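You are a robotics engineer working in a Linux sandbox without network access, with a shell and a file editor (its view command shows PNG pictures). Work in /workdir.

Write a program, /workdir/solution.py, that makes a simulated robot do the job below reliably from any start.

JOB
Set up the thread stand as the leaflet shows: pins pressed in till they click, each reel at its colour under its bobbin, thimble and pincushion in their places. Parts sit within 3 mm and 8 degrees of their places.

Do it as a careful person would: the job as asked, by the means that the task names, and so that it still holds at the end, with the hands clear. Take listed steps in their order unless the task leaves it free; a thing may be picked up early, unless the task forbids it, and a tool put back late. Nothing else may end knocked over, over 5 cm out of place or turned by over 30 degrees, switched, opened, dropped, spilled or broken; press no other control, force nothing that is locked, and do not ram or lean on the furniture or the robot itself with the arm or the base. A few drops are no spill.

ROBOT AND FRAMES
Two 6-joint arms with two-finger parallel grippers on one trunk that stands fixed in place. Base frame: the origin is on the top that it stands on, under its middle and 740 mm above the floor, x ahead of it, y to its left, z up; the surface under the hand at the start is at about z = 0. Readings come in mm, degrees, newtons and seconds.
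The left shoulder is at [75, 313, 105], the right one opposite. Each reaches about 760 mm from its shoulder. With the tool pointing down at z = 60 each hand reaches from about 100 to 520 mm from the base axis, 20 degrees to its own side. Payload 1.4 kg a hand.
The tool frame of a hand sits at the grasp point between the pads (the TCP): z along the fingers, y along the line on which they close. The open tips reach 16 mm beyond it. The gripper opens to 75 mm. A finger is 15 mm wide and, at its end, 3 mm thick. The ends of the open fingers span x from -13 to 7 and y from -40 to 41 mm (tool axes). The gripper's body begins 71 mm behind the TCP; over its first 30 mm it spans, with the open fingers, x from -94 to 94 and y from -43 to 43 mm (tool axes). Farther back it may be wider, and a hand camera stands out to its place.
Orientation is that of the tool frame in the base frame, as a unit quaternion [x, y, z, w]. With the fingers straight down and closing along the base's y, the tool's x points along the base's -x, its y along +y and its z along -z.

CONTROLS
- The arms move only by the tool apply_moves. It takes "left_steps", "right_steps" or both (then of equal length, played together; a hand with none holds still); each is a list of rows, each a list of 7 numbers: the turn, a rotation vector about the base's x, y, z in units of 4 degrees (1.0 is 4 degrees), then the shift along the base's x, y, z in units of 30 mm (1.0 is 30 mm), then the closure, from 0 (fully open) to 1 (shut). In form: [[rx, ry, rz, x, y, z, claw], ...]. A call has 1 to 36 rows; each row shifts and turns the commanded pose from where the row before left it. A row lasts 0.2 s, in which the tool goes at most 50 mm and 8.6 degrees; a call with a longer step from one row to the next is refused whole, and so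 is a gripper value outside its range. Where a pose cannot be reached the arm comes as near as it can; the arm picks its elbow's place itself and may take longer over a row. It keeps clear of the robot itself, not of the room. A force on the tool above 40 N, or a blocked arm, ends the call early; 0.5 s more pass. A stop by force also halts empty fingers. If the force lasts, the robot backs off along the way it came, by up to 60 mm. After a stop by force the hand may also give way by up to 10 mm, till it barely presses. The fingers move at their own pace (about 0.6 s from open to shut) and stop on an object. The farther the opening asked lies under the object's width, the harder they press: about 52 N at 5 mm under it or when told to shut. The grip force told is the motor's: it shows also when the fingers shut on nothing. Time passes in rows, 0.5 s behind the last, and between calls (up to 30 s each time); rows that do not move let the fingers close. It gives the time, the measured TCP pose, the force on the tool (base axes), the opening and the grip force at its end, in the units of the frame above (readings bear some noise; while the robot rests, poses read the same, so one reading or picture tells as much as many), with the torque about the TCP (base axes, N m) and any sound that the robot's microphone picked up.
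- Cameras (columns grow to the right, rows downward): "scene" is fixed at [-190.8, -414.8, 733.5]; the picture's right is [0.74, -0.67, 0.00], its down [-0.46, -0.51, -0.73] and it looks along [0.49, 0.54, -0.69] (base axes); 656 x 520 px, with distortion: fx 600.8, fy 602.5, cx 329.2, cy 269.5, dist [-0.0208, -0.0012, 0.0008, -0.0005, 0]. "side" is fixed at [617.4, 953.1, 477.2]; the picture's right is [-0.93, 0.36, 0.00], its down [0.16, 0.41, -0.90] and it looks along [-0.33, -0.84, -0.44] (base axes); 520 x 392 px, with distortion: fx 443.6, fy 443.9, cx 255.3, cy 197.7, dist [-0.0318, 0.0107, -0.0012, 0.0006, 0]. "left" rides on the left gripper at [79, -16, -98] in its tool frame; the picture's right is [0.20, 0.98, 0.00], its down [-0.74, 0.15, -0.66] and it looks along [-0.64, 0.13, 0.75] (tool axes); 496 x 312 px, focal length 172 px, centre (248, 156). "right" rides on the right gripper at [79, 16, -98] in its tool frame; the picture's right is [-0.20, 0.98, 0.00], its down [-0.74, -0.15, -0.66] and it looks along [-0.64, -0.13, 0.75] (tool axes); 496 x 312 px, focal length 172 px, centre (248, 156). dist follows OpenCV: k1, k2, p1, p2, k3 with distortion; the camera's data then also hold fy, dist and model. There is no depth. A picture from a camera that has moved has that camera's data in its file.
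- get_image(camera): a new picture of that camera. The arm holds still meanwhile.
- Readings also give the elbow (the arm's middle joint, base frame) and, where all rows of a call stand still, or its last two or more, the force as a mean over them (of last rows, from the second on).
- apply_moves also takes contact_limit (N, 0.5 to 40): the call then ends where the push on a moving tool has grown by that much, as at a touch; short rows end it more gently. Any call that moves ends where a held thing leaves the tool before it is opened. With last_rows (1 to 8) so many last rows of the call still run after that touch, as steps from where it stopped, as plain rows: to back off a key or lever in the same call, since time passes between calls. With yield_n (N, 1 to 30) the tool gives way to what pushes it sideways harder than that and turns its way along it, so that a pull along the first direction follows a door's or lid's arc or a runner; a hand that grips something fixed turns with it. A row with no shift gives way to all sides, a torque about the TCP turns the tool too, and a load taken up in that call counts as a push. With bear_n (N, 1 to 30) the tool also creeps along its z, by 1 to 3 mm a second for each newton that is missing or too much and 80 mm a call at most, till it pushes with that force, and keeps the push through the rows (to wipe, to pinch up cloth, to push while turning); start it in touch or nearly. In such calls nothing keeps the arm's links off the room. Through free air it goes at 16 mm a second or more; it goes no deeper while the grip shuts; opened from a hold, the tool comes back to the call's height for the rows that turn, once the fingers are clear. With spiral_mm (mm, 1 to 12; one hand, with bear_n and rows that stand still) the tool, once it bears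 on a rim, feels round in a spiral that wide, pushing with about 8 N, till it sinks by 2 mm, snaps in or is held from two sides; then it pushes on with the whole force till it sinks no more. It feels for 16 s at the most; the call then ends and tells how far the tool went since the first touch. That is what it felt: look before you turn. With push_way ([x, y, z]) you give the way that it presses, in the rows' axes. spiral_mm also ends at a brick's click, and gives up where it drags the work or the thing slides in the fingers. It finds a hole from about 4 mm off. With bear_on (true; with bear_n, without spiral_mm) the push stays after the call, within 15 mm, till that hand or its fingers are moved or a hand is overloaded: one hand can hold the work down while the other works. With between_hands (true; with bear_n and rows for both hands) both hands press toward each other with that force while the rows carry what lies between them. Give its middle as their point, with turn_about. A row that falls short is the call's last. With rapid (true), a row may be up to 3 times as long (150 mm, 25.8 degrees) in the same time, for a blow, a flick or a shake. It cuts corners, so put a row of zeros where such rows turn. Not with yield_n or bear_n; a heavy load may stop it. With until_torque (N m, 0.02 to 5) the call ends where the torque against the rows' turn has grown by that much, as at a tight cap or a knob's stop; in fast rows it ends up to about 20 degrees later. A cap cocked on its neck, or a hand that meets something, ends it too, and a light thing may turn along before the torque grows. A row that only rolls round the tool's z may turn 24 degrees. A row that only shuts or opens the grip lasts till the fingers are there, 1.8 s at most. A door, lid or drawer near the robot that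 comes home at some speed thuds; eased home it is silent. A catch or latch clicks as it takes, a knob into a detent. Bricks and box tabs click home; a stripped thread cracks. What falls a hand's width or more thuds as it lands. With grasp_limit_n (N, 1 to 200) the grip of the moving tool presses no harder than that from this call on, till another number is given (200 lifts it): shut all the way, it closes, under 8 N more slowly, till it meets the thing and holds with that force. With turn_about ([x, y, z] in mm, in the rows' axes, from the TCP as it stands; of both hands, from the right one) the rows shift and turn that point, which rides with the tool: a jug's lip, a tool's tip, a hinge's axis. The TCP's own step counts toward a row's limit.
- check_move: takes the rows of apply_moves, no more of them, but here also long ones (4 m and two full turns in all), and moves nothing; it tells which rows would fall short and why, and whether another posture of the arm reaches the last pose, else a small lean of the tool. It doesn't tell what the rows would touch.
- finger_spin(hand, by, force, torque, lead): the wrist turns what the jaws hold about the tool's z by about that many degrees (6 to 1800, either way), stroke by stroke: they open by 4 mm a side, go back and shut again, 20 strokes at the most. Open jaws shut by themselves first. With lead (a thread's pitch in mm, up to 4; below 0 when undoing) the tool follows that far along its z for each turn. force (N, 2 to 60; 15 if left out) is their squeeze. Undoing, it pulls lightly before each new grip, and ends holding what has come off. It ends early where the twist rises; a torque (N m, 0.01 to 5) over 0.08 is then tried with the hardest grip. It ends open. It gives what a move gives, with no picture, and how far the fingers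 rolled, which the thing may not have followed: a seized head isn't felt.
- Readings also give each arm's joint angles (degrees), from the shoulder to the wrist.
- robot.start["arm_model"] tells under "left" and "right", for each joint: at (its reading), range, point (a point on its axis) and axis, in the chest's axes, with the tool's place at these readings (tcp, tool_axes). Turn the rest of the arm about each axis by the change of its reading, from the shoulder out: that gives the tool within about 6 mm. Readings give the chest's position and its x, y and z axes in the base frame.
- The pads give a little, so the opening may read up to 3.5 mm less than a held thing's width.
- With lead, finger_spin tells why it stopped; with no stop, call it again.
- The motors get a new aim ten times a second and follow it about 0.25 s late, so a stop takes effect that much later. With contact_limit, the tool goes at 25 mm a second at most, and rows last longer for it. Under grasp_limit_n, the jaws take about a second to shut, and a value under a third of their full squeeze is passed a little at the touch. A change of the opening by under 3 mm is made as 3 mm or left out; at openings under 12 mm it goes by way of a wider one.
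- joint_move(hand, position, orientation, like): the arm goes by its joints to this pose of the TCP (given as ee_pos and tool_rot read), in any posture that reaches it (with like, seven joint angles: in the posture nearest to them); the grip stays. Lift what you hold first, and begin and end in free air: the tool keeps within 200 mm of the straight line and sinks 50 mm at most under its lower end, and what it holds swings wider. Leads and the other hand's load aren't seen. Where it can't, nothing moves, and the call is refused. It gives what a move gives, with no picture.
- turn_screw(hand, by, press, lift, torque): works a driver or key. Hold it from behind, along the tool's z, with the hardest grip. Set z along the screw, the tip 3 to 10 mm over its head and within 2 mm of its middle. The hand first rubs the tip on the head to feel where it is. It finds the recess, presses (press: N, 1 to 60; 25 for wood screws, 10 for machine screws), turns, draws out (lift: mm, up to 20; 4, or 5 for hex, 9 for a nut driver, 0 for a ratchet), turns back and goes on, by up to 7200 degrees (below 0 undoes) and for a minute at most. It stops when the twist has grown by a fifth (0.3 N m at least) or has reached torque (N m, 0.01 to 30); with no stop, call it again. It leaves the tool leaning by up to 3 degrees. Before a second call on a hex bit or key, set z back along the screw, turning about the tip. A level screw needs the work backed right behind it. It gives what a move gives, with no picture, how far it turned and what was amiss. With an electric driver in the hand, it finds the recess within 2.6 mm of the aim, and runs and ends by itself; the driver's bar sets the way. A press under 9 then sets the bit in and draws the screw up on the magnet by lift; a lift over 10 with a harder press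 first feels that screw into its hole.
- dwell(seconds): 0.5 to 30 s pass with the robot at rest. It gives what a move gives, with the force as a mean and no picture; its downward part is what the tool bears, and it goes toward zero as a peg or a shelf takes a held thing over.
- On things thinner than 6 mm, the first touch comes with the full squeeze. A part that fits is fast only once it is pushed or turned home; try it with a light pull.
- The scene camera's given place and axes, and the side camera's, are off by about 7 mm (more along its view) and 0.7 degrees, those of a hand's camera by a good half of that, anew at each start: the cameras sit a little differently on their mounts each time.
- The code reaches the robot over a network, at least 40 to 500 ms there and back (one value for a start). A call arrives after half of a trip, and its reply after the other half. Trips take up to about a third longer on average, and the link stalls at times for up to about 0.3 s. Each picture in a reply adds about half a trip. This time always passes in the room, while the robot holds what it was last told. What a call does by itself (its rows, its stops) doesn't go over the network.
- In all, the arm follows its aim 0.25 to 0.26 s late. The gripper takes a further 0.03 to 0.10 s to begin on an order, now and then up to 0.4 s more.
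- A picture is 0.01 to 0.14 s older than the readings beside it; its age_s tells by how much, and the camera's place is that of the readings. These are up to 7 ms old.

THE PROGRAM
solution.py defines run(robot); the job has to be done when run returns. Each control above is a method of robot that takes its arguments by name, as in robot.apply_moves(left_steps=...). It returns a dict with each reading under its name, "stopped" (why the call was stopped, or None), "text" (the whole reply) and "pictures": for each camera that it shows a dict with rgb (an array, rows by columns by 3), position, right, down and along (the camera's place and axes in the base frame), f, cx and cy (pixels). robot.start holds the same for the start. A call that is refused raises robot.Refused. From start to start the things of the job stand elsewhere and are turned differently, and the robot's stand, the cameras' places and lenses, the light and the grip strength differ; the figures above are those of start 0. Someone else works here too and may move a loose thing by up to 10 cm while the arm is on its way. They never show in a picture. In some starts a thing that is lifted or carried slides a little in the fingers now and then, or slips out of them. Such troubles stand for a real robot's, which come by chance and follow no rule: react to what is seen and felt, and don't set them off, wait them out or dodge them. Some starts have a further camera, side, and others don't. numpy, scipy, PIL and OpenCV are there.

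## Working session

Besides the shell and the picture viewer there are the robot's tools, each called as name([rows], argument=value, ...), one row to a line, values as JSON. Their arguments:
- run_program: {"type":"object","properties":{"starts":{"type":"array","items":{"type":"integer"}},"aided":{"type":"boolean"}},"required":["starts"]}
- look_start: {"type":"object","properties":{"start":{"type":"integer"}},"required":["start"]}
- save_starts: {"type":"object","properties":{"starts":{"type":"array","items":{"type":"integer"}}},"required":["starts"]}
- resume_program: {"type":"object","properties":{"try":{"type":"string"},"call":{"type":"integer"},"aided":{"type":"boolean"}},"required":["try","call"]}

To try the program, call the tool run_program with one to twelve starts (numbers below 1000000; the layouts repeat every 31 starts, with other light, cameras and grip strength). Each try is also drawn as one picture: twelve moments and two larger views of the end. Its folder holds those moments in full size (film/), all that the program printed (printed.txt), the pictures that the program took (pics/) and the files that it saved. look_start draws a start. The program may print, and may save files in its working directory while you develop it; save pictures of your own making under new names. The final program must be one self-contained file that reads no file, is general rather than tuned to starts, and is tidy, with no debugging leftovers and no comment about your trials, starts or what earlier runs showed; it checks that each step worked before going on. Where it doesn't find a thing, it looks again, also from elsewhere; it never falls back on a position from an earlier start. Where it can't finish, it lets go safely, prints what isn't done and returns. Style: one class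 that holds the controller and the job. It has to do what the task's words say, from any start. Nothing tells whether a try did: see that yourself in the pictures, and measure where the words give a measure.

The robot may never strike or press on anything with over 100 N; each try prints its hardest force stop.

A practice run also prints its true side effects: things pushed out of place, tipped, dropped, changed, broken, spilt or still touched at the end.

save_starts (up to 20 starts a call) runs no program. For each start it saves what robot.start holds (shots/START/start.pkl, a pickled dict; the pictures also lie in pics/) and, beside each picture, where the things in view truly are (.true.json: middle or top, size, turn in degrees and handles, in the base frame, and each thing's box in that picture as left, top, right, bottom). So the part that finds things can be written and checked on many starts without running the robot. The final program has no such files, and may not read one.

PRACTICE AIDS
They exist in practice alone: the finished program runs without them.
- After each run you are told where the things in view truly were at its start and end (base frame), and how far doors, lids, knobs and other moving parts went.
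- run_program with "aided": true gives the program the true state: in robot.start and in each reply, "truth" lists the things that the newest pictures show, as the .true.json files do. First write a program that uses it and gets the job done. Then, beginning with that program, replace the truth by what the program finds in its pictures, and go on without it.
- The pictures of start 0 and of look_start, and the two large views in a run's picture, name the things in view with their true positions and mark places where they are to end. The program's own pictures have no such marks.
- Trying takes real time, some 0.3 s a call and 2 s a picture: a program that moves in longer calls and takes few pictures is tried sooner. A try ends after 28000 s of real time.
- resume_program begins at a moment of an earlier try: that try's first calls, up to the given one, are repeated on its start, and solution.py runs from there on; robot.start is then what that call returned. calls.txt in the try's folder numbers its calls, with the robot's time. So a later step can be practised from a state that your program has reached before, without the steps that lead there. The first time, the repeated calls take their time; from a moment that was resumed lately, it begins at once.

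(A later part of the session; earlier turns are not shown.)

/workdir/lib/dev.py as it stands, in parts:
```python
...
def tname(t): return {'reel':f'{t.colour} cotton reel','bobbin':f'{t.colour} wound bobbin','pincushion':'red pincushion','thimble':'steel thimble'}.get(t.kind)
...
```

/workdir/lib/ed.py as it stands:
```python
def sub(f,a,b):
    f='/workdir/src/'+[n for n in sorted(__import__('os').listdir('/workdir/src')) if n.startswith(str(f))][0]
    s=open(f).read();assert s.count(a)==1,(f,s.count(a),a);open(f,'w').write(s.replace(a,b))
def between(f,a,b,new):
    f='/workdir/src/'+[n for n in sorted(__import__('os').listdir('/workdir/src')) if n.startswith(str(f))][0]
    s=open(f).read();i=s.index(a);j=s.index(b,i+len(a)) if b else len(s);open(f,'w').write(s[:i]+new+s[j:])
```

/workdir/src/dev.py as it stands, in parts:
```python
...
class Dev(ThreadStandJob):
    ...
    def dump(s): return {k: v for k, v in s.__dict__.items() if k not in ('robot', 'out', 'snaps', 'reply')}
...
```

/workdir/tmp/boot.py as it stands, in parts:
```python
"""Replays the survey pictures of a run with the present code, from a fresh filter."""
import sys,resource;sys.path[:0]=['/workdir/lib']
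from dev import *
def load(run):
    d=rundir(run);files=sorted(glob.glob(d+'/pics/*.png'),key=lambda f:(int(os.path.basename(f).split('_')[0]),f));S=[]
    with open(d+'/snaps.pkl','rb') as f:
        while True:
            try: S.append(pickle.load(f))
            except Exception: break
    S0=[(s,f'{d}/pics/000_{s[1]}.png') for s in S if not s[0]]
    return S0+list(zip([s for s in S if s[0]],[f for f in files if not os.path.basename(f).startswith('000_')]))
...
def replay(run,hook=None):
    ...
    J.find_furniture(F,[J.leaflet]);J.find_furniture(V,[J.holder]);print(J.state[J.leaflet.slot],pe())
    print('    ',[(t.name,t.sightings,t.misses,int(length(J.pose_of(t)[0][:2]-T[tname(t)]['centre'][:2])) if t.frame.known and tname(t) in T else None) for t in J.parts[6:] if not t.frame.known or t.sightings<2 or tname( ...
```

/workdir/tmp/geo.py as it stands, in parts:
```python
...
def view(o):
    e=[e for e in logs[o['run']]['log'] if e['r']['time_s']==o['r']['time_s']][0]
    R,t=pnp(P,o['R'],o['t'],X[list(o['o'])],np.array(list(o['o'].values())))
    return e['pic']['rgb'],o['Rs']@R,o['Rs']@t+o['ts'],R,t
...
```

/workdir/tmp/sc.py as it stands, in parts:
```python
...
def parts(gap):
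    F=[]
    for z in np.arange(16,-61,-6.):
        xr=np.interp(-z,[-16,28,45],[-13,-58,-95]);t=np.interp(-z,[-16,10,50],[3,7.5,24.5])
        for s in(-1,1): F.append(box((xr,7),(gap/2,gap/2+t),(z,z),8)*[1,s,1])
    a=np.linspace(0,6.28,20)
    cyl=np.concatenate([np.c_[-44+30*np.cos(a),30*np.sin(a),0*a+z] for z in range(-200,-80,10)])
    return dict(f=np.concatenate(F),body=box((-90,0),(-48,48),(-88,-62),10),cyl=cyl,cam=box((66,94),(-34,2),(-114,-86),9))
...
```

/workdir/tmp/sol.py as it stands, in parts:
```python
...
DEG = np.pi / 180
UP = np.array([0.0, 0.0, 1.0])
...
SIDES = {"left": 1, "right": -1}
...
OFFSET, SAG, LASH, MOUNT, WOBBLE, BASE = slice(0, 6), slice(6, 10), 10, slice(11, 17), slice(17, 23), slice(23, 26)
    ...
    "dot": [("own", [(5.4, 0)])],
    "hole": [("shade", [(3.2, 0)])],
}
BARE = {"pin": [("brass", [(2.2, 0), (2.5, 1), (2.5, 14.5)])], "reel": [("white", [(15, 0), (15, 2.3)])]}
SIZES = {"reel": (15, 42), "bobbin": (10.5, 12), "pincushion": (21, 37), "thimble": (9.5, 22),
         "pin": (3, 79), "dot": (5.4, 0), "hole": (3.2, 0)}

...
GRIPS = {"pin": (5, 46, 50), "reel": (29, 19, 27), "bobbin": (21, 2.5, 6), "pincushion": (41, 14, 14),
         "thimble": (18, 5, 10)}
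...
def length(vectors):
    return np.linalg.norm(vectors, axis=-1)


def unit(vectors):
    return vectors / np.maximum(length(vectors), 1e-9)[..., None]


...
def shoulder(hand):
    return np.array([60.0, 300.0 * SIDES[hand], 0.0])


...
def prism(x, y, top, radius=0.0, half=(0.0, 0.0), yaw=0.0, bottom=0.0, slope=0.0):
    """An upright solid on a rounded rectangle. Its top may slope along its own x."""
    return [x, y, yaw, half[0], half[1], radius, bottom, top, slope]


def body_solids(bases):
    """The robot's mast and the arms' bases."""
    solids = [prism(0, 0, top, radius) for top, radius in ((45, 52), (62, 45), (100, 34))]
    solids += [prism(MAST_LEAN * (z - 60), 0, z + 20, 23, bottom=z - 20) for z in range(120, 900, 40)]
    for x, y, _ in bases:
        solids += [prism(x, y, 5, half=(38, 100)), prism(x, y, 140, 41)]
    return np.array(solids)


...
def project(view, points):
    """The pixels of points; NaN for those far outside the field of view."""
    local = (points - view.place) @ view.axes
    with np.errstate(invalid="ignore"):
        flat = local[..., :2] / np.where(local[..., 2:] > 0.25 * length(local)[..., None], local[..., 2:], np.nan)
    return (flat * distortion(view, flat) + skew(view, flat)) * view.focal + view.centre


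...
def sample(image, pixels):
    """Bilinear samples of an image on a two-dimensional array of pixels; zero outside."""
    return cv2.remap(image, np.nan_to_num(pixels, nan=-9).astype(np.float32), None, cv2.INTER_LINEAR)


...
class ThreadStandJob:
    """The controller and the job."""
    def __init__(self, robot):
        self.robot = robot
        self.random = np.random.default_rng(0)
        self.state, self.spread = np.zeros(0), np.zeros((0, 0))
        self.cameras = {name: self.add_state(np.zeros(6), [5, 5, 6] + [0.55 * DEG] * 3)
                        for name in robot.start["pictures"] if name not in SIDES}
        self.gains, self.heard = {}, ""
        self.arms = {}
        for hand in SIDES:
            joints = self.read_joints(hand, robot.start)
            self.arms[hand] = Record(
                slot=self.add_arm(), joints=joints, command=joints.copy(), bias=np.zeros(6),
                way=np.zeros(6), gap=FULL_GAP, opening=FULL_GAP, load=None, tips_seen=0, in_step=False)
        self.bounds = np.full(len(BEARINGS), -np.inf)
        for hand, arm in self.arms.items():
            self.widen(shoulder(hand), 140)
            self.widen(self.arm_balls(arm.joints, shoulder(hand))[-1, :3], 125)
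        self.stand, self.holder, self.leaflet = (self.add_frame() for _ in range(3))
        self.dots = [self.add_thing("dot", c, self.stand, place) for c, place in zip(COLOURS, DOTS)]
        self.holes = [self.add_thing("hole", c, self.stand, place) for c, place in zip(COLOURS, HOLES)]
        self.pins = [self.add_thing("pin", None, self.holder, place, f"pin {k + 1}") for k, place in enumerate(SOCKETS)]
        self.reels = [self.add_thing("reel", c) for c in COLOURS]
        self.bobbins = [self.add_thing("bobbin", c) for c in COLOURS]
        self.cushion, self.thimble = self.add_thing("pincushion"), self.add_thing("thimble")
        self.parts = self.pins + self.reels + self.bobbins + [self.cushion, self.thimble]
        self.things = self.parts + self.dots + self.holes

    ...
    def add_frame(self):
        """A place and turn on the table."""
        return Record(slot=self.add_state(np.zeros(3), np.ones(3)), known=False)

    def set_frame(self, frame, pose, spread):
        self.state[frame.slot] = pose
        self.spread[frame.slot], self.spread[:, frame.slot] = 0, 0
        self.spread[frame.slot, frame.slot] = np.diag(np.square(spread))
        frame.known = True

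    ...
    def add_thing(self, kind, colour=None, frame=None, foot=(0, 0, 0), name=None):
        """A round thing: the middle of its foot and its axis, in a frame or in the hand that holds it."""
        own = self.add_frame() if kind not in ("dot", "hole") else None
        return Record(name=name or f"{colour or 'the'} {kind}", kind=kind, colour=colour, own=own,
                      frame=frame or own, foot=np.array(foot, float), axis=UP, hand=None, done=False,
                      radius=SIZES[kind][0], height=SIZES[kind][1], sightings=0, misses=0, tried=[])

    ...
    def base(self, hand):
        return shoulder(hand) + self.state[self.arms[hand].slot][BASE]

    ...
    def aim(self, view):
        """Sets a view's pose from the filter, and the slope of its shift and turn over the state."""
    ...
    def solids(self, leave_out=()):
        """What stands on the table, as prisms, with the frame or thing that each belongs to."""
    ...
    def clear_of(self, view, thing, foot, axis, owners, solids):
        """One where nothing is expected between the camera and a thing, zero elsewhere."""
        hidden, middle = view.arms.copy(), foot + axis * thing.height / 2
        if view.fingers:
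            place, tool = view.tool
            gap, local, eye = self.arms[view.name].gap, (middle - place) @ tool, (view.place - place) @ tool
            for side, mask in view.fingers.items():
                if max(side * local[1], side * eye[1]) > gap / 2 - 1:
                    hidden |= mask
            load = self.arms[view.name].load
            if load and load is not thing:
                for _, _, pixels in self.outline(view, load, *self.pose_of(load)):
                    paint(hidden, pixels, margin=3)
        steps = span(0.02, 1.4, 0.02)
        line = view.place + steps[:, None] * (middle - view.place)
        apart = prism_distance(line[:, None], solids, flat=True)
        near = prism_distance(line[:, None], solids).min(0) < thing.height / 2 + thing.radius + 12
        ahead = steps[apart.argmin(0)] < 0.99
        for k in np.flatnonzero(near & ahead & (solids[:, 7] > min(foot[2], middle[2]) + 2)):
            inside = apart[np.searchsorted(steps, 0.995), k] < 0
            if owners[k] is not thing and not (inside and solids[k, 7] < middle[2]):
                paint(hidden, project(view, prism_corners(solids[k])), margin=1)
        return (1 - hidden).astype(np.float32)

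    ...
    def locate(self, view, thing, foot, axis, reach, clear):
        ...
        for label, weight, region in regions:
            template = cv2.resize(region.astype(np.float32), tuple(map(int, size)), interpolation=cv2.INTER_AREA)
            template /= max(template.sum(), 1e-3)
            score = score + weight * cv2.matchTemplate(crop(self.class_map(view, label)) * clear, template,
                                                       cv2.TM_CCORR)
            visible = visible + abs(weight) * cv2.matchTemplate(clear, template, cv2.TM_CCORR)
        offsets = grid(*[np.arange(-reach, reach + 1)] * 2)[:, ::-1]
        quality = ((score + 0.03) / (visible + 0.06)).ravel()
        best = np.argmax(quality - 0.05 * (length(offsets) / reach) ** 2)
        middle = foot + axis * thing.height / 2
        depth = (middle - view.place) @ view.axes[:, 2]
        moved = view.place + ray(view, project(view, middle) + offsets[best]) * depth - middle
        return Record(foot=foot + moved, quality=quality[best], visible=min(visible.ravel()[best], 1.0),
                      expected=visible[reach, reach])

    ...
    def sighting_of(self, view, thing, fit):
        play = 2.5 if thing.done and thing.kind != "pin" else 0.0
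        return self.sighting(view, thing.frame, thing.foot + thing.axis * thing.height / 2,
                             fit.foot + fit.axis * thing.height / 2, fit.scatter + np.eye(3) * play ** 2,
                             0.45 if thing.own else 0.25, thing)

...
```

View /workdir/tmp/a.png

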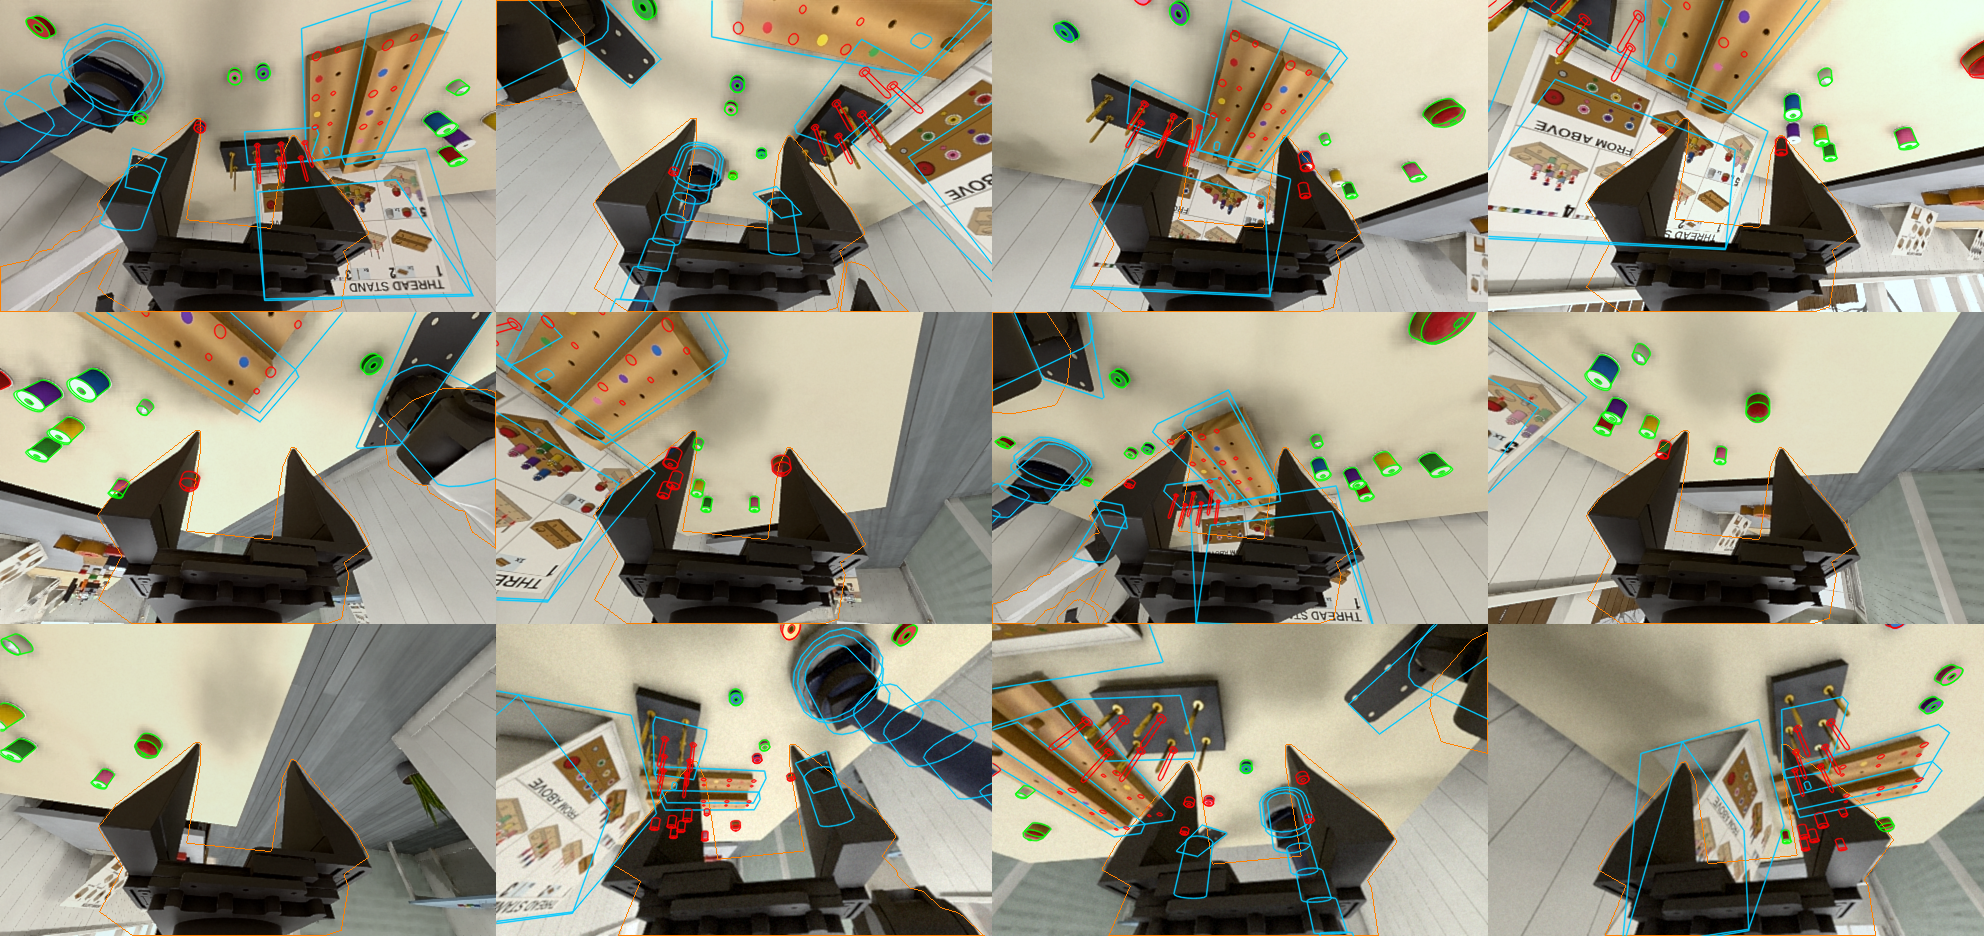

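View /workdir/tmp/b.png

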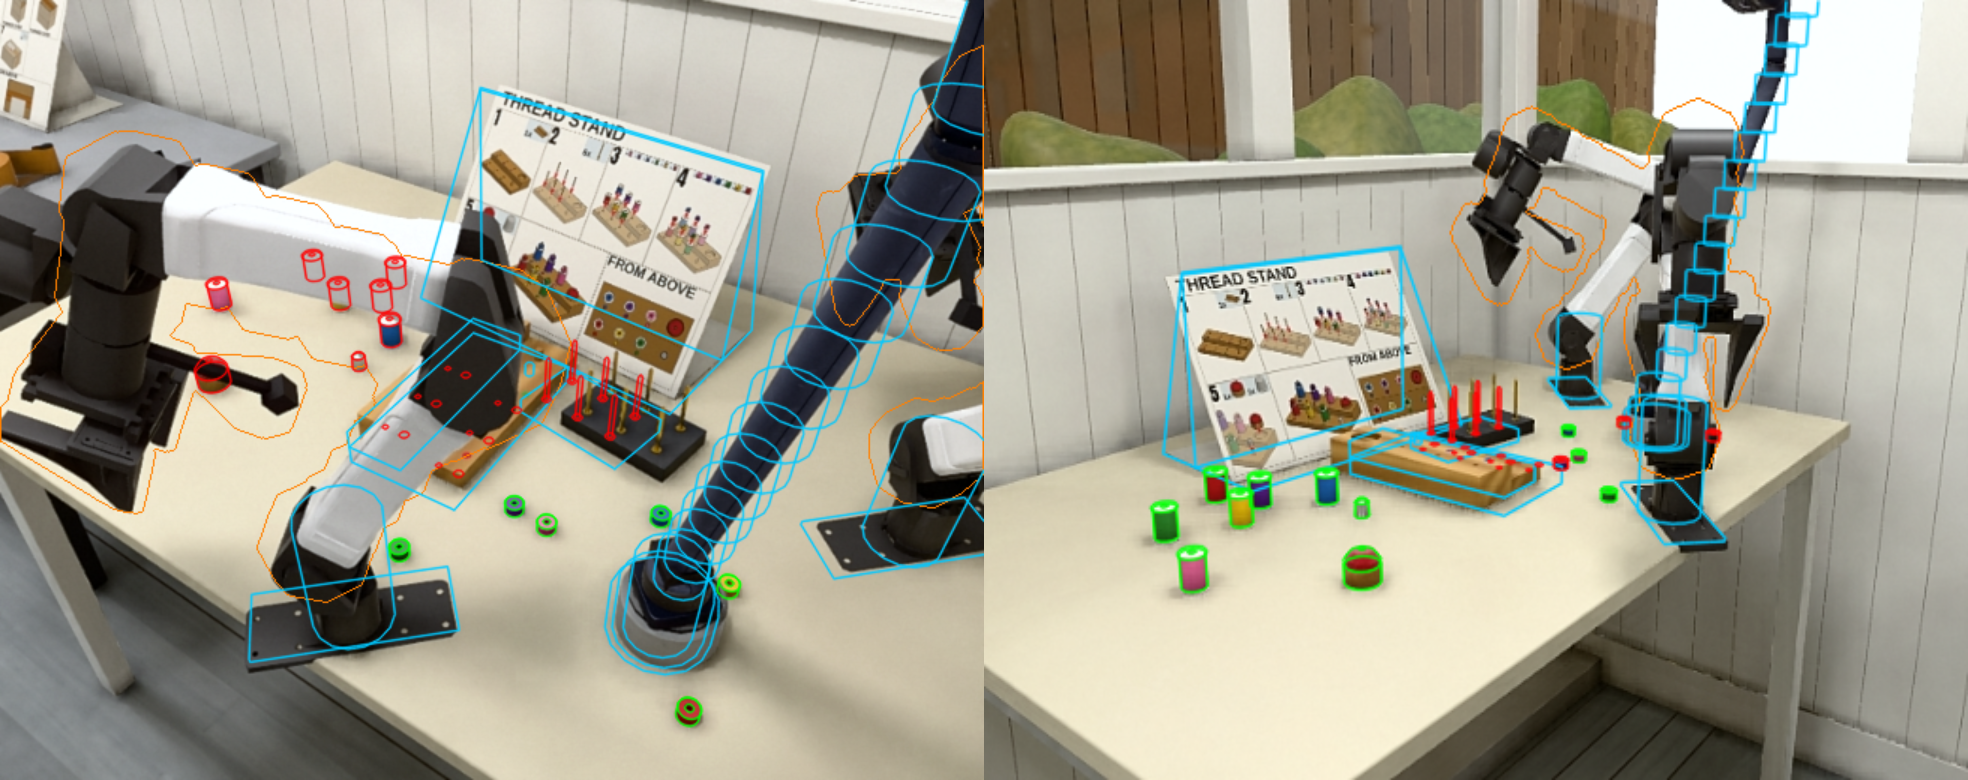

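```bash
cd /workdir && cat > tmp/b3.py <<'E'
import sys;sys.path[:0]=['/workdir/lib','/workdir/tmp']
from boot import *
m0=ThreadStandJob.measure;c0=ThreadStandJob.correct
def m(s,view,thing,foot,axis,reach,room):
    a,b=m0(s,view,thing,foot,axis,reach,room)
    if thing.kind=='dot' and view.name in SIDES and s.n<27: print(s.n,thing.name,'reach %.0f q %.2f vis %.2f'%(reach,a.quality,a.visible),(a.foot-foot).round(),b and (round(b.support,2),b.amounts.round(1)))
    return a,b
def c(s,view,si):
    k=c0(s,view,si)
    if view.name in SIDES and s.n<27: print('   kept',len(k),'of',len(si),[x.thing.name for x in si if x.thing and not any(x is y for y in k)])
    return k
ThreadStandJob.measure=m;ThreadStandJob.correct=c
J,V,T=replay(sys.argv[1])
E
python tmp/b3.py 015_36
```

```text
   kept 2 of 2 []
   kept 1 of 2 []
20 red dot reach 70 q 0.80 vis 0.09 [-34.  48. -72.] None
20 yellow dot reach 66 q 0.87 vis 0.16 [-20. -57.  48.] None
20 green dot reach 55 q 0.88 vis 0.19 [-41. -35.  11.] None
20 purple dot reach 70 q 0.76 vis 0.07 [ -47. -101.   77.] None
20 pink dot reach 65 q 0.78 vis 0.08 [-50. -80.  53.] None
   kept 5 of 5 []
20 blue dot reach 70 q 0.78 vis 0.07 [-20.  33. -46.] None
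   kept 6 of 6 []
   kept 1 of 1 []
22 red dot reach 70 q 0.80 vis 1.00 [ 27. -18.  -2.] (np.float32(1.0), array([-0. ,  0. ,  0.3,  0. ,  0. ]))
22 yellow dot reach 68 q 0.96 vis 1.00 [ 26. -19.   0.] (np.float32(1.0), array([-0. ,  0. , -1.1, -0. ,  0.1]))
22 green dot reach 70 q 0.79 vis 0.08 [ 22.  36. -48.] None
   kept 7 of 7 []
   kept 5 of 5 []
24 red dot reach 60 q 0.77 vis 0.07 [-30.  12. -41.] None
24 yellow dot reach 44 q 0.88 vis 1.00 [16. -6. 21.] (np.float32(1.0), array([ 0. , -0.1,  0.3,  0. ,  0. ]))
24 green dot reach 37 q 0.01 vis 1.00 [13. -5. 17.] None
24 blue dot reach 58 q 0.28 vis 1.00 [ 14. -12.  23.] None
24 purple dot reach 43 q 0.86 vis 0.16 [41. 15. 39.] None
24 pink dot reach 36 q 0.88 vis 0.18 [27. 55.  2.] None
   kept 7 of 7 []
   kept 6 of 6 []
26 pink dot reach 60 q 0.78 vis 0.07 [-24.   2. -50.] None
   kept 4 of 4 []
   kept 1 of 1 []
```

```bash
cd /workdir && cat > tmp/e1.py <<'E'
from ed import *
sub(3,"best = np.argmax(quality - 0.05 * (length(offsets) / reach) ** 2)","best = np.argmax((1.2 * score / (visible + 0.2)).ravel() - 0.05 * (length(offsets) / reach) ** 2)")
E
PYTHONPATH=lib python tmp/e1.py; python tmp/b3.py 015_36 | head -40 &  python tmp/boot.py 015_36 015_48 015_51 > tmp/o2 2>&1; wait; cat tmp/o2
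```

```text
   kept 2 of 2 []
   kept 1 of 2 []
20 red dot reach 70 q 0.42 vis 1.00 [ -1. -16.  16.] None
20 yellow dot reach 66 q 0.67 vis 1.00 [ -2. -15.  14.] (np.float32(1.0), array([-0.1,  0. ,  0.2, -0.1,  0.1]))
20 green dot reach 55 q 0.88 vis 0.19 [-41. -35.  11.] None
20 purple dot reach 70 q 0.70 vis 1.00 [103.  28.  36.] (np.float32(0.48), array([-0.3, -0. , -0.3,  0.2,  0.2]))
20 pink dot reach 65 q 0.78 vis 0.08 [-50. -80.  53.] None
   kept 6 of 7 ['purple dot']
   kept 5 of 5 []
20 blue dot reach 70 q 0.52 vis 1.00 [ 75. -15.  64.] (np.float32(0.46), array([-0.2,  0.2, -0.9,  0. , -0.3]))
   kept 6 of 9 ['yellow dot', 'purple dot', 'blue dot']
   kept 1 of 1 []
22 red dot reach 70 q 0.80 vis 1.00 [ 26. -17.  -1.] (np.float32(1.0), array([-0. , -0.1,  0.3,  0. ,  0. ]))
22 yellow dot reach 68 q 0.96 vis 1.00 [ 27. -18.  -1.] (np.float32(1.0), array([ 0. ,  0.1, -1.1, -0. ,  0.1]))
22 green dot reach 70 q 0.62 vis 1.00 [ 24. -19.   1.] (np.float32(1.0), array([-0. , -0. ,  0.8, -0. , -0.1]))
   kept 8 of 8 []
   kept 10 of 10 []
24 red dot reach 8 q 0.68 vis 1.00 [ 1.  4. -1.] (np.float32(1.0), array([-0.1,  0.1,  0.6, -0. , -0.1]))
24 yellow dot reach 6 q 0.97 vis 1.00 [ 0.  3. -1.] (np.float32(1.0), array([ 0.1, -0. , -0.9, -0.1,  0.1]))
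24 green dot reach 6 q 0.09 vis 1.00 [ 2.  4. -0.] None
24 blue dot reach 7 q 0.51 vis 1.00 [ 1.  4. -1.] (np.float32(1.0), array([ 0. , -0. ,  0.9, -0. ,  0.1]))
24 purple dot reach 6 q 0.24 vis 1.00 [ 1.  3. -0.] None
24 pink dot reach 5 q 0.28 vis 1.00 [ 2.  4. -0.] None
   kept 12 of 12 []
24 green dot reach 3 q 0.10 vis 1.00 [ 0. -0.  0.] None
24 purple dot reach 3 q 0.25 vis 1.00 [ 0. -0.  0.] None
24 pink dot reach 3 q 0.29 vis 1.00 [ 0. -0. -0.] None
26 green dot reach 11 q 0.63 vis 1.00 [-1.  0. -2.] (np.float32(1.0), array([ 0.1, -0. ,  1.1,  0.1, -0.1]))
26 purple dot reach 12 q 0.72 vis 1.00 [-1.  0. -2.] (np.float32(1.0), array([ 0. , -0. ,  0.3, -0.1,  0. ]))
26 pink dot reach 9 q 0.66 vis 1.00 [-1.  0. -1.] (np.float32(1.0), array([-0. , -0. , -0.9,  0. , -0.2]))
   kept 10 of 10 []
015_36 [9, 3] stand [ 1.3 -1.2 -0.1] [2, 5, 3, 3, 3, 2] leaf [464.57  20.    -0.86] pin 6 -> [500.29  -4.    -0.91] 4
     [('red bobbin', 3, 0, 5), ('yellow bobbin', 3, 0, 6), ('blue bobbin', 4, 0, 4)] [59, 0] [array([ 9., -4.,  3.]), array([-22., -14.,   4.])]
015_48 [6, 11] stand [ 6.   1.3 -0.1] [4, 5, 1, 4, 4, 3] leaf [ 514.1 -300.    -0.1] pin 8 -> [ 532.  -300.    -0.1] 9
     [('red reel', 8, 0, 8), ('yellow reel', 8, 0, 6), ('green reel', 5, 0, 7), ('blue reel', 6, 0, 6), ('purple reel', 7, 0, 7), ('pink reel', 5, 0, 6), ('red bobbin', 3, 0, 4), ('yellow bobbin', 7, 0, 5), ('blue bobbin', 2, 0, 4), ('purple bobbin', 4, 0, 4), ('pink bobbin', 5, 0, 5), ('the pincushion', 6, 0, 5), ('the thimble', 5, 0, 4)] [0, -75] [array([16.,  3., -2.]), array([-10.,   4.,   4.])]
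015_51 [11, 1] stand [0.8 1.  0.2] [6, 5, 4, 3, 4, 3] leaf [490.29 272.    -0.02] pin 3 -> [490.29 268.    -0.02] 2
     [('pink reel', 3, 0, 5), ('red bobbin', 1, 0, 2), ('the pincushion', 4, 0, 4), ('the thimble', 1, 1, 555)] [75, 0] [array([6., 4., 3.]), array([ 1., -3.,  5.])]
```

```bash
cd /workdir && cat > tmp/b4.py <<'E'
import sys;sys.path[:0]=['/workdir/lib','/workdir/tmp']
from boot import *
ims=[]
for run in sys.argv[1:]:
    J,V,T=replay(run);k=0
    for v in V:
        J.aim(v);c=project(v,np.array([0,0,30.]))
        if not np.isfinite(c).all() or (np.abs(c-v.size/2)>v.size/2-20).any() or v.arms[int(c[1]),int(c[0])] or any(f[int(c[1]),int(c[0])] for f in v.fingers.values()): continue
        if v.name not in SIDES and k: continue
        k+=v.name not in SIDES
        r=85*v.focal[0]/length(v.place);s=150/r;o=c-r
        im=cv2.warpAffine(np.clip(v.image,0,255).astype(np.uint8),np.c_[np.eye(2)*s,-(o+.5)*s+.5-1+s*0+0.5*s*2],(300,300),flags=cv2.INTER_CUBIC)
        a=np.arange(24)*np.pi/12
        for z in (0,40):
            for p in (project(v,np.c_[52*np.cos(a),52*np.sin(a),a*0+z])-o+.5)*s-.5: cv2.circle(im,tuple(map(int,p)),1,(255,0,0),-1)
        cv2.putText(im,f'{run} {v.name}',(2,12),0,.45,(255,0,0));ims.append(im)
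ims=ims[:24];ims+=[np.zeros_like(ims[0])]*(-len(ims)%6)
cv2.imwrite('tmp/a.png',np.vstack([np.hstack(ims[i:i+6]) for i in range(0,len(ims),6)])[...,::-1])
E
python tmp/b4.py 015_3 015_31 015_48 015_51
```

```text
(no output)
```

View /workdir/tmp/a.png

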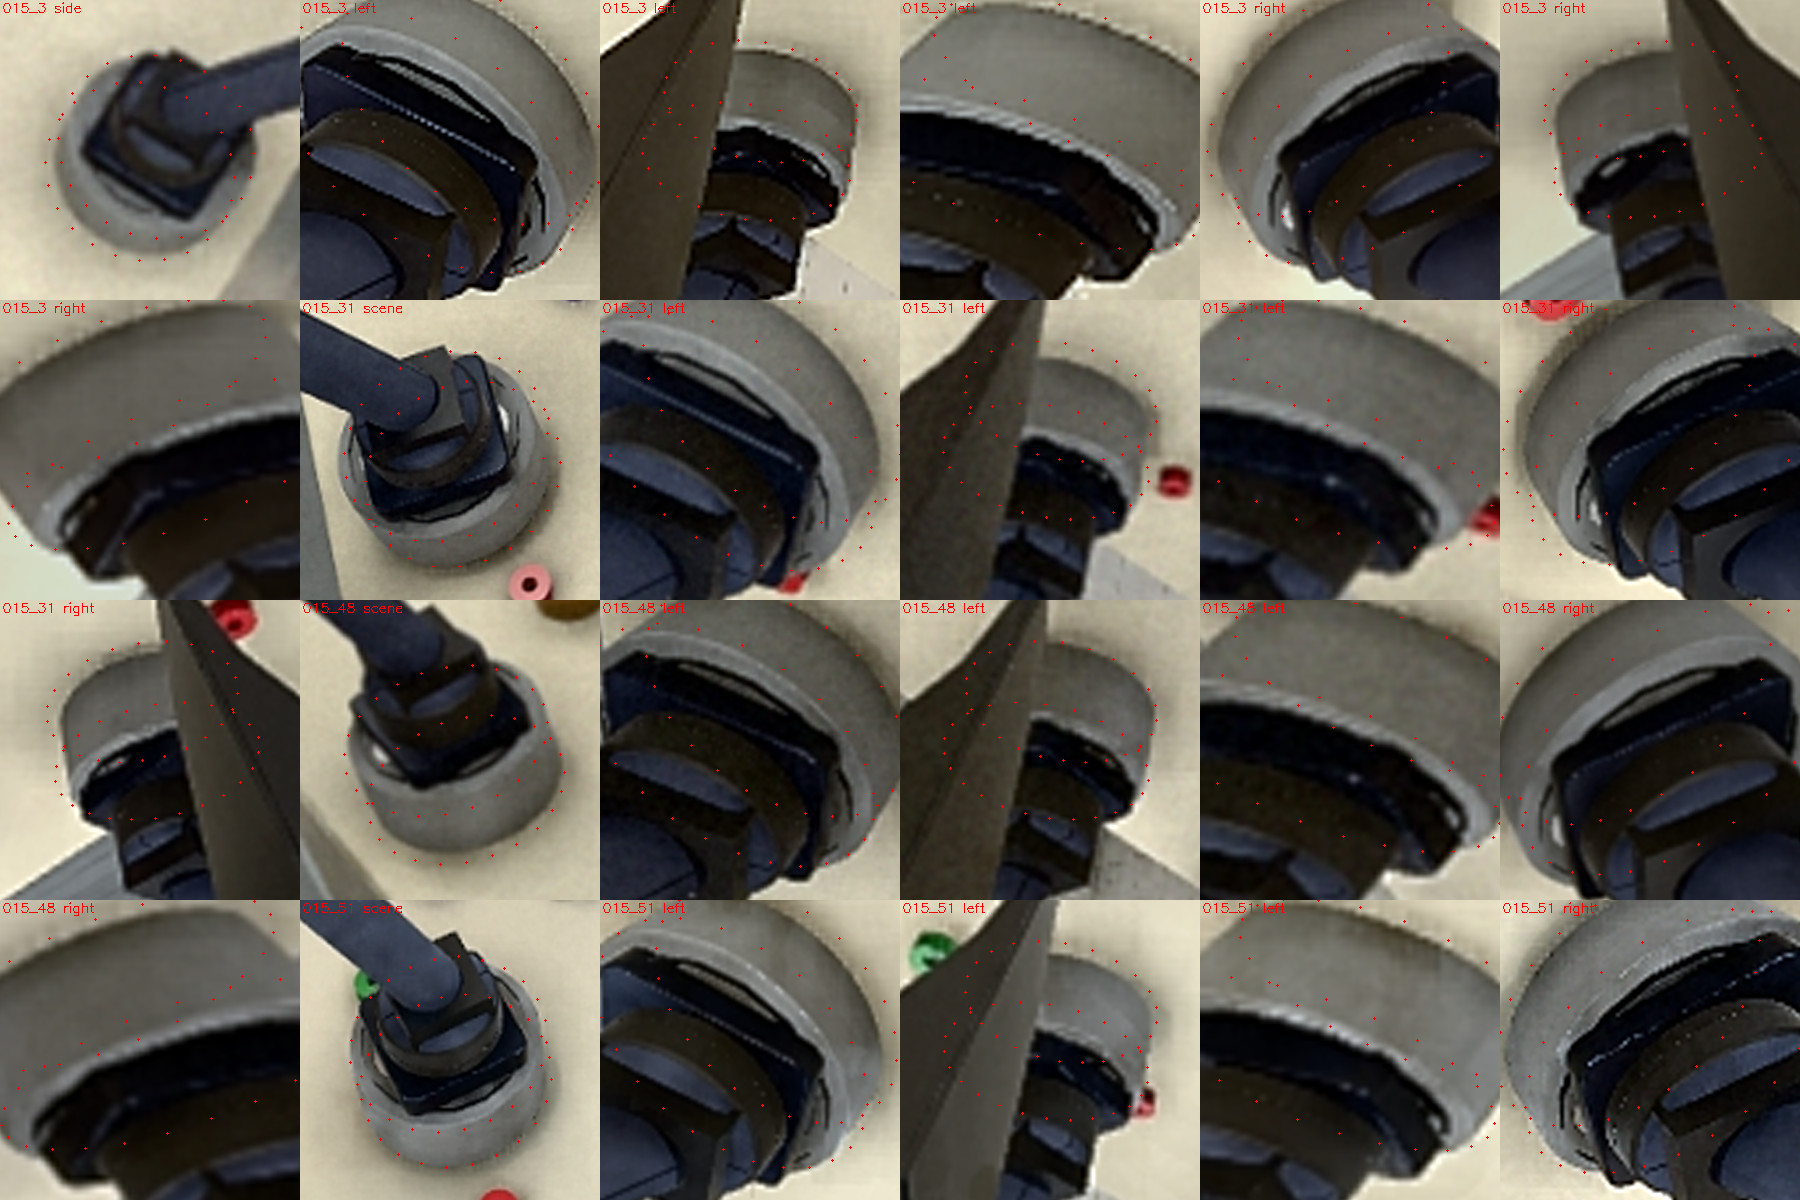

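```bash
cd /workdir && cat > tmp/b5.py <<'E'
import sys;sys.path[:0]=['/workdir/lib','/workdir/tmp']
from boot import *
import sol
data=[]
for run in sys.argv[1:]:
    S=load(run);T={t['name']:t for s,_ in S for t in (s[4] or [])}
    ff=ThreadStandJob.find_furniture
    def f2(J,v,fr):
        ff(J,v,fr)
        for t in J.parts[6:]:
            if tname(t) in T: J.set_frame(t.own,[*T[tname(t)]['centre'][:2],0],[.4,.4,DEG]);t.sightings=5
    ThreadStandJob.find_furniture=f2
    J,V,T=replay(run);ThreadStandJob.find_furniture=ff
    print(run,[(J.base(h)-shoulder(h)).round() for h in SIDES],*[np.r_[J.state[s][:3],J.state[s][3:]/DEG].round(1) for s in J.cameras.values()])
    for a in J.arms.values(): J.state[a.slot][WOBBLE]=0
    for v in V:
        J.aim(v);c=project(v,np.array([0,0,30.]))
        if not np.isfinite(c).all() or (np.abs(c-v.size/2)>v.size/2-20).any() or v.name not in SIDES: continue
        hid=v.arms.copy()
        for f in v.fingers.values(): hid|=f
        hid=cv2.dilate(hid,np.ones((5,5)))
        data.append((run,v,1-hid.astype(np.float32)))
pickle.dump(data,open('tmp/mast_%s.pkl'%sys.argv[1],'wb'))
E
(python tmp/b5.py 015_3 015_31 015_48 & python tmp/b5.py 015_51 015_4 015_44 015_40; wait)
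cat > tmp/b6.py <<'E'
import sys;sys.path[:0]=['/workdir/lib','/workdir/tmp']
from boot import *
import sol
data=[d for f in glob.glob('tmp/mast_*.pkl') for d in pickle.load(open(f,'rb'))];print(len(data))
a=np.arange(72)*np.pi/36;C=np.c_[np.cos(a),np.sin(a),0*a]
def score(r,z,x=0,y=0,near=True):
    s=[]
    for run,v,clear in data:
        P=C*r+[x,y,z];face=(unit((v.place-P)*[1,1,0])*C).sum(1)
        k=face>.1 if near else np.abs(face)<.1
        p=project(v,P[k]);n=unit(project(v,P[k]+C[k]-UP*(1 if near else 0))-p);ok=sample(clear,p[None])[0]>.9
        s+=list((sample(v.image,(p+n*.8)[None])[0]-sample(v.image,(p-n*.8)[None])[0]).mean(1)[ok])
    return np.mean(s)
print('bottom');[print(r,[round(score(r,z)) for z in (-2,0,2,4,6)]) for r in range(44,55)]
print('side');[print(z,[round(score(r,z,near=False)) for r in range(44,55)]) for z in range(0,60,5)]
print('top');[print(z,[round(score(r,z)) for r in range(44,55)]) for z in range(30,52,2)]
print('xy');[print(x,[round(score(49,1,x,y)) for y in range(-3,4)]) for x in range(-3,4)]
E
python tmp/b6.py
```

```text
015_3 [array([-3.,  1.,  1.]), array([-1., -4.,  4.])] [ 1.1  4.8  0.4 -0.3 -0.8 -0.4] [ 0.3 -1.4  1.4 -0.2 -0.5  0.2]
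015_31 [array([-2.,  1.,  5.]), array([ 9., -0.,  6.])] [ 9.2  5.1  3.7 -1.2 -0.   0.4] [-0.2  3.   4.8  0.1 -0.1  0.1]
015_48 [array([11., -1., -1.]), array([-15.,   4.,   6.])] [-13.2  -4.8   8.4   0.4  -0.3  -0.1] [ 0.7 -2.   3.8 -0.3 -0.3  0.2]
015_51 [array([7., 3., 3.]), array([ 1., -1.,  4.])] [ 5.2  5.9 -2.6 -0.4  0.2 -0.1] [-2.3 -4.1 -5.7 -0.6  0.3  0.2]
015_4 [array([-17.,   2.,   5.]), array([ 3., -4.,  5.])] [-6.8  6.6  6.8  0.5  0.4  0.5] [ 1.8  8.4 -1.1 -0.1 -0.3 -0.2]
015_44 [array([13., -2.,  1.]), array([3., 3., 3.])] [-0.2  1.   7.8 -0.  -0.2 -0.1] [-6.7 -0.2  0.6  0.  -0.  -0. ]
015_40 [array([-13.,   1.,   5.]), array([-11.,  -1.,   6.])] [-5.1  0.7  5.9  0.3  0.5  0.4] [ 1.4 -1.6  1.3 -0.1 -0.   0.1]
36
bottom
44 [25, 9, -2, -5, -5]
45 [31, 18, 3, -4, -5]
46 [34, 27, 10, 0, -4]
47 [32, 33, 19, 6, -1]
48 [27, 35, 27, 14, 4]
49 [22, 33, 32, 21, 11]
50 [17, 27, 32, 26, 18]
51 [15, 22, 29, 27, 21]
52 [14, 18, 26, 26, 21]
53 [13, 16, 23, 25, 20]
54 [13, 14, 21, 25, 21]
side
0 [-1, 1, 4, 11, 17, 18, 20, 20, 15, 12, 10]
5 [-1, 1, 4, 11, 17, 18, 19, 19, 15, 11, 10]
10 [-1, 1, 5, 12, 18, 20, 18, 18, 16, 11, 9]
15 [-1, 1, 6, 15, 22, 22, 20, 19, 16, 12, 8]
20 [-1, 1, 5, 16, 24, 25, 23, 20, 17, 11, 6]
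25 [-1, 1, 6, 16, 25, 27, 25, 22, 15, 7, 4]
30 [-2, -1, 5, 16, 26, 28, 26, 24, 17, 7, 3]
35 [2, 2, 5, 15, 26, 28, 26, 23, 18, 8, 2]
40 [8, 9, 12, 17, 26, 28, 26, 23, 17, 8, 3]
45 [14, 20, 30, 35, 33, 31, 28, 23, 15, 5, 2]
50 [24, 34, 45, 48, 40, 30, 22, 17, 7, -2, -3]
55 [29, 33, 49, 51, 38, 20, 9, 6, 0, -3, -2]
top
30 [-1, 0, 0, 0, 1, 2, 3, 3, 2, 2, 2]
32 [-1, -1, 0, 1, 1, 2, 3, 3, 3, 2, 2]
34 [-2, -1, -1, 1, 2, 3, 3, 4, 3, 2, 2]
36 [-4, -3, -1, 0, 2, 3, 4, 4, 4, 3, 2]
38 [-6, -5, -3, -1, 1, 3, 4, 4, 4, 4, 3]
40 [-10, -9, -7, -4, -1, 2, 3, 4, 5, 4, 3]
42 [-8, -11, -12, -10, -6, -1, 1, 3, 4, 4, 3]
44 [5, -2, -8, -11, -10, -6, -3, -1, 1, 2, 2]
46 [27, 19, 10, 2, -3, -5, -4, -3, -1, -1, -1]
48 [41, 33, 28, 21, 15, 9, 4, 2, 2, 1, 0]
50 [40, 36, 32, 29, 26, 22, 18, 13, 10, 8, 6]
xy
-3 [19, 24, 28, 31, 31, 29, 26]
-2 [22, 27, 32, 35, 35, 33, 29]
-1 [24, 29, 33, 36, 36, 34, 30]
0 [25, 28, 32, 34, 35, 33, 30]
1 [24, 26, 29, 30, 31, 30, 28]
2 [21, 23, 24, 26, 27, 26, 25]
3 [19, 20, 21, 22, 22, 23, 22]
```

```bash
cd /workdir && cat > tmp/e1.py <<'E'
from ed import *
sub(0,'''    "hole": [("shade", [(3.2, 0)])],
''','''    "hole": [("shade", [(3.2, 0)])],
    "mast": [("odd", [(48.7, 0), (48.7, 45)])],
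''')
sub(0,'"hole": (3.2, 0)}','"hole": (3.2, 0), "mast": (48.7, 45)}')
sub(0,"solids = [prism(0, 0, top, radius) for top, radius in ((45, 52), (62, 45), (100, 34))]","solids = [prism(0, 0, 45, 50), prism(0, 0, 62, 45, bottom=45), prism(0, 0, 100, 34, bottom=62)]")
sub(1,"self.stand, self.holder, self.leaflet = (self.add_frame() for _ in range(3))\n","self.stand, self.holder, self.leaflet, table = (self.add_frame() for _ in range(4))\n        self.set_frame(table, np.zeros(3), [0.5, 0.5, DEG])\n")
sub(1,"self.things = self.parts + self.dots + self.holes",'self.things = self.parts + self.dots + self.holes + [self.add_thing("mast", None, table)]')
sub(1,'if kind not in ("dot", "hole") else None','if kind in GRIPS else None')
sub(3,'''        ahead = steps[apart.argmin(0)] < 0.99
        for k in np.flatnonzero(near & ahead & (solids[:, 7] > min(foot[2], middle[2]) + 2)):
            inside = apart[np.searchsorted(steps, 0.995), k] < 0
            if owners[k] is not thing and not (inside and solids[k, 7] < middle[2]):
''','''        inside = apart[np.searchsorted(steps, 0.995)] < 0
        ahead = (steps[apart.argmin(0)] < 0.99) & (solids[:, 7] > min(foot[2], middle[2]) + 2)
        for k in np.flatnonzero(near & np.where(inside, solids[:, 6] > middle[2], ahead)):
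            if owners[k] is not thing:
''')
sub(3,'''        play = 2.5 if thing.done and thing.kind != "pin" else 0.0
''','''        play = 2.5 if thing.done and thing.kind != "pin" else float(thing.kind == "mast")
''')
E
PYTHONPATH=lib python tmp/e1.py; sed -i 's/,\[int(J.parking(h)/,J.things[-1].sightings,[int(J.parking(h)/' tmp/boot.py
(python tmp/boot.py 015_31 015_36 015_40 015_44 > tmp/o1 2>&1 & python tmp/boot.py 015_48 015_51 015_3 015_4 > tmp/o2 2>&1; wait); cat tmp/o1 tmp/o2
```

```text
015_31 [11, 5] stand [ 2.6  1.1 -0.6] [5, 8, 5, 2, 4, 3] leaf [543.9  158.     0.09] pin 13 -> [547.81 146.     0.09] 6
     [('pink reel', 7, 0, 4), ('red bobbin', 1, 0, 0)] 3 [75, 0] [array([-0.,  2.,  5.]), array([9., 1., 6.])]
015_36 [9, 3] stand [ 1.3 -1.2 -0.1] [2, 5, 3, 3, 3, 2] leaf [464.57  20.    -0.86] pin 6 -> [500.29  -4.    -0.91] 4
     [('red bobbin', 3, 0, 5), ('yellow bobbin', 3, 0, 6), ('blue bobbin', 4, 0, 4)] 0 [59, 0] [array([ 9., -4.,  3.]), array([-22., -14.,   3.])]
015_40 [7, 10] stand [ 3.3  0.5 -0.2] [3, 6, 2, 4, 3, 4] leaf [478.48 -38.    -0.14] pin 17 -> [460.48 -44.    -0.14] 6
     [('purple bobbin', 2, 0, 4)] 4 [14, -75] [array([-10.,   2.,   4.]), array([-9., -1.,  7.])]
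015_44 [10, 5] stand [ 2.2  0.6 -0.1] [4, 8, 2, 0, 2, 2] leaf [524.1  158.     0.02] pin 10 -> [526.1  158.    -0.05] 5
     [] 2 [75, 0] [array([14., -0.,  1.]), array([3., 2., 4.])]
015_48 [6, 11] stand [3.6 0.7 0. ] [4, 5, 1, 4, 4, 3] leaf [ 514.1 -300.    -0.1] pin 8 -> [ 528.1 -300.    -0.1] 8
     [('red reel', 8, 0, 5), ('yellow reel', 8, 0, 4), ('green reel', 5, 0, 4), ('purple reel', 7, 0, 4), ('yellow bobbin', 7, 0, 4)] 3 [0, -75] [array([13.,  3.,  0.]), array([-13.,   3.,   5.])]
015_51 [11, 1] stand [2.1 2.  0.2] [6, 5, 4, 3, 4, 3] leaf [490.29 272.    -0.02] pin 3 -> [490.29 268.    -0.02] 4
     [('yellow reel', 6, 0, 4), ('green reel', 5, 0, 5), ('pink reel', 3, 0, 6), ('red bobbin', 1, 0, 0), ('the pincushion', 4, 0, 4), ('the thimble', 1, 1, 555)] 2 [75, 0] [array([8., 5., 3.]), array([ 1., -2.,  5.])]
015_3 [11, 6] stand [4.2 0.9 0.5] [4, 6, 3, 5, 4, 5] leaf [486.38 258.    -0.09] pin 7 -> [498.29 258.    -0.05] 8
     [('red reel', 8, 0, 4), ('green reel', 8, 0, 4), ('blue reel', 8, 0, 4), ('purple reel', 9, 0, 5), ('pink reel', 7, 0, 4), ('red bobbin', 4, 0, 5), ('yellow bobbin', 6, 0, 5), ('green bobbin', 6, 0, 4), ('blue bobbin', 8, 0, 6), ('purple bobbin', 6, 0, 5), ('pink bobbin', 6, 0, 6)] 1 [75, 0] [array([ 1.,  0., -0.]), array([ 5., -7.,  1.])]
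015_4 [9, 5] stand [-0.  -0.5  0.4] [5, 5, 4, 2, 3, 5] leaf [514.19  52.    -0.12] pin 24 -> [504.19  52.    -0.05] 5
     [] 2 [75, 0] [array([-16.,   2.,   5.]), array([ 4., -5.,  5.])]
```

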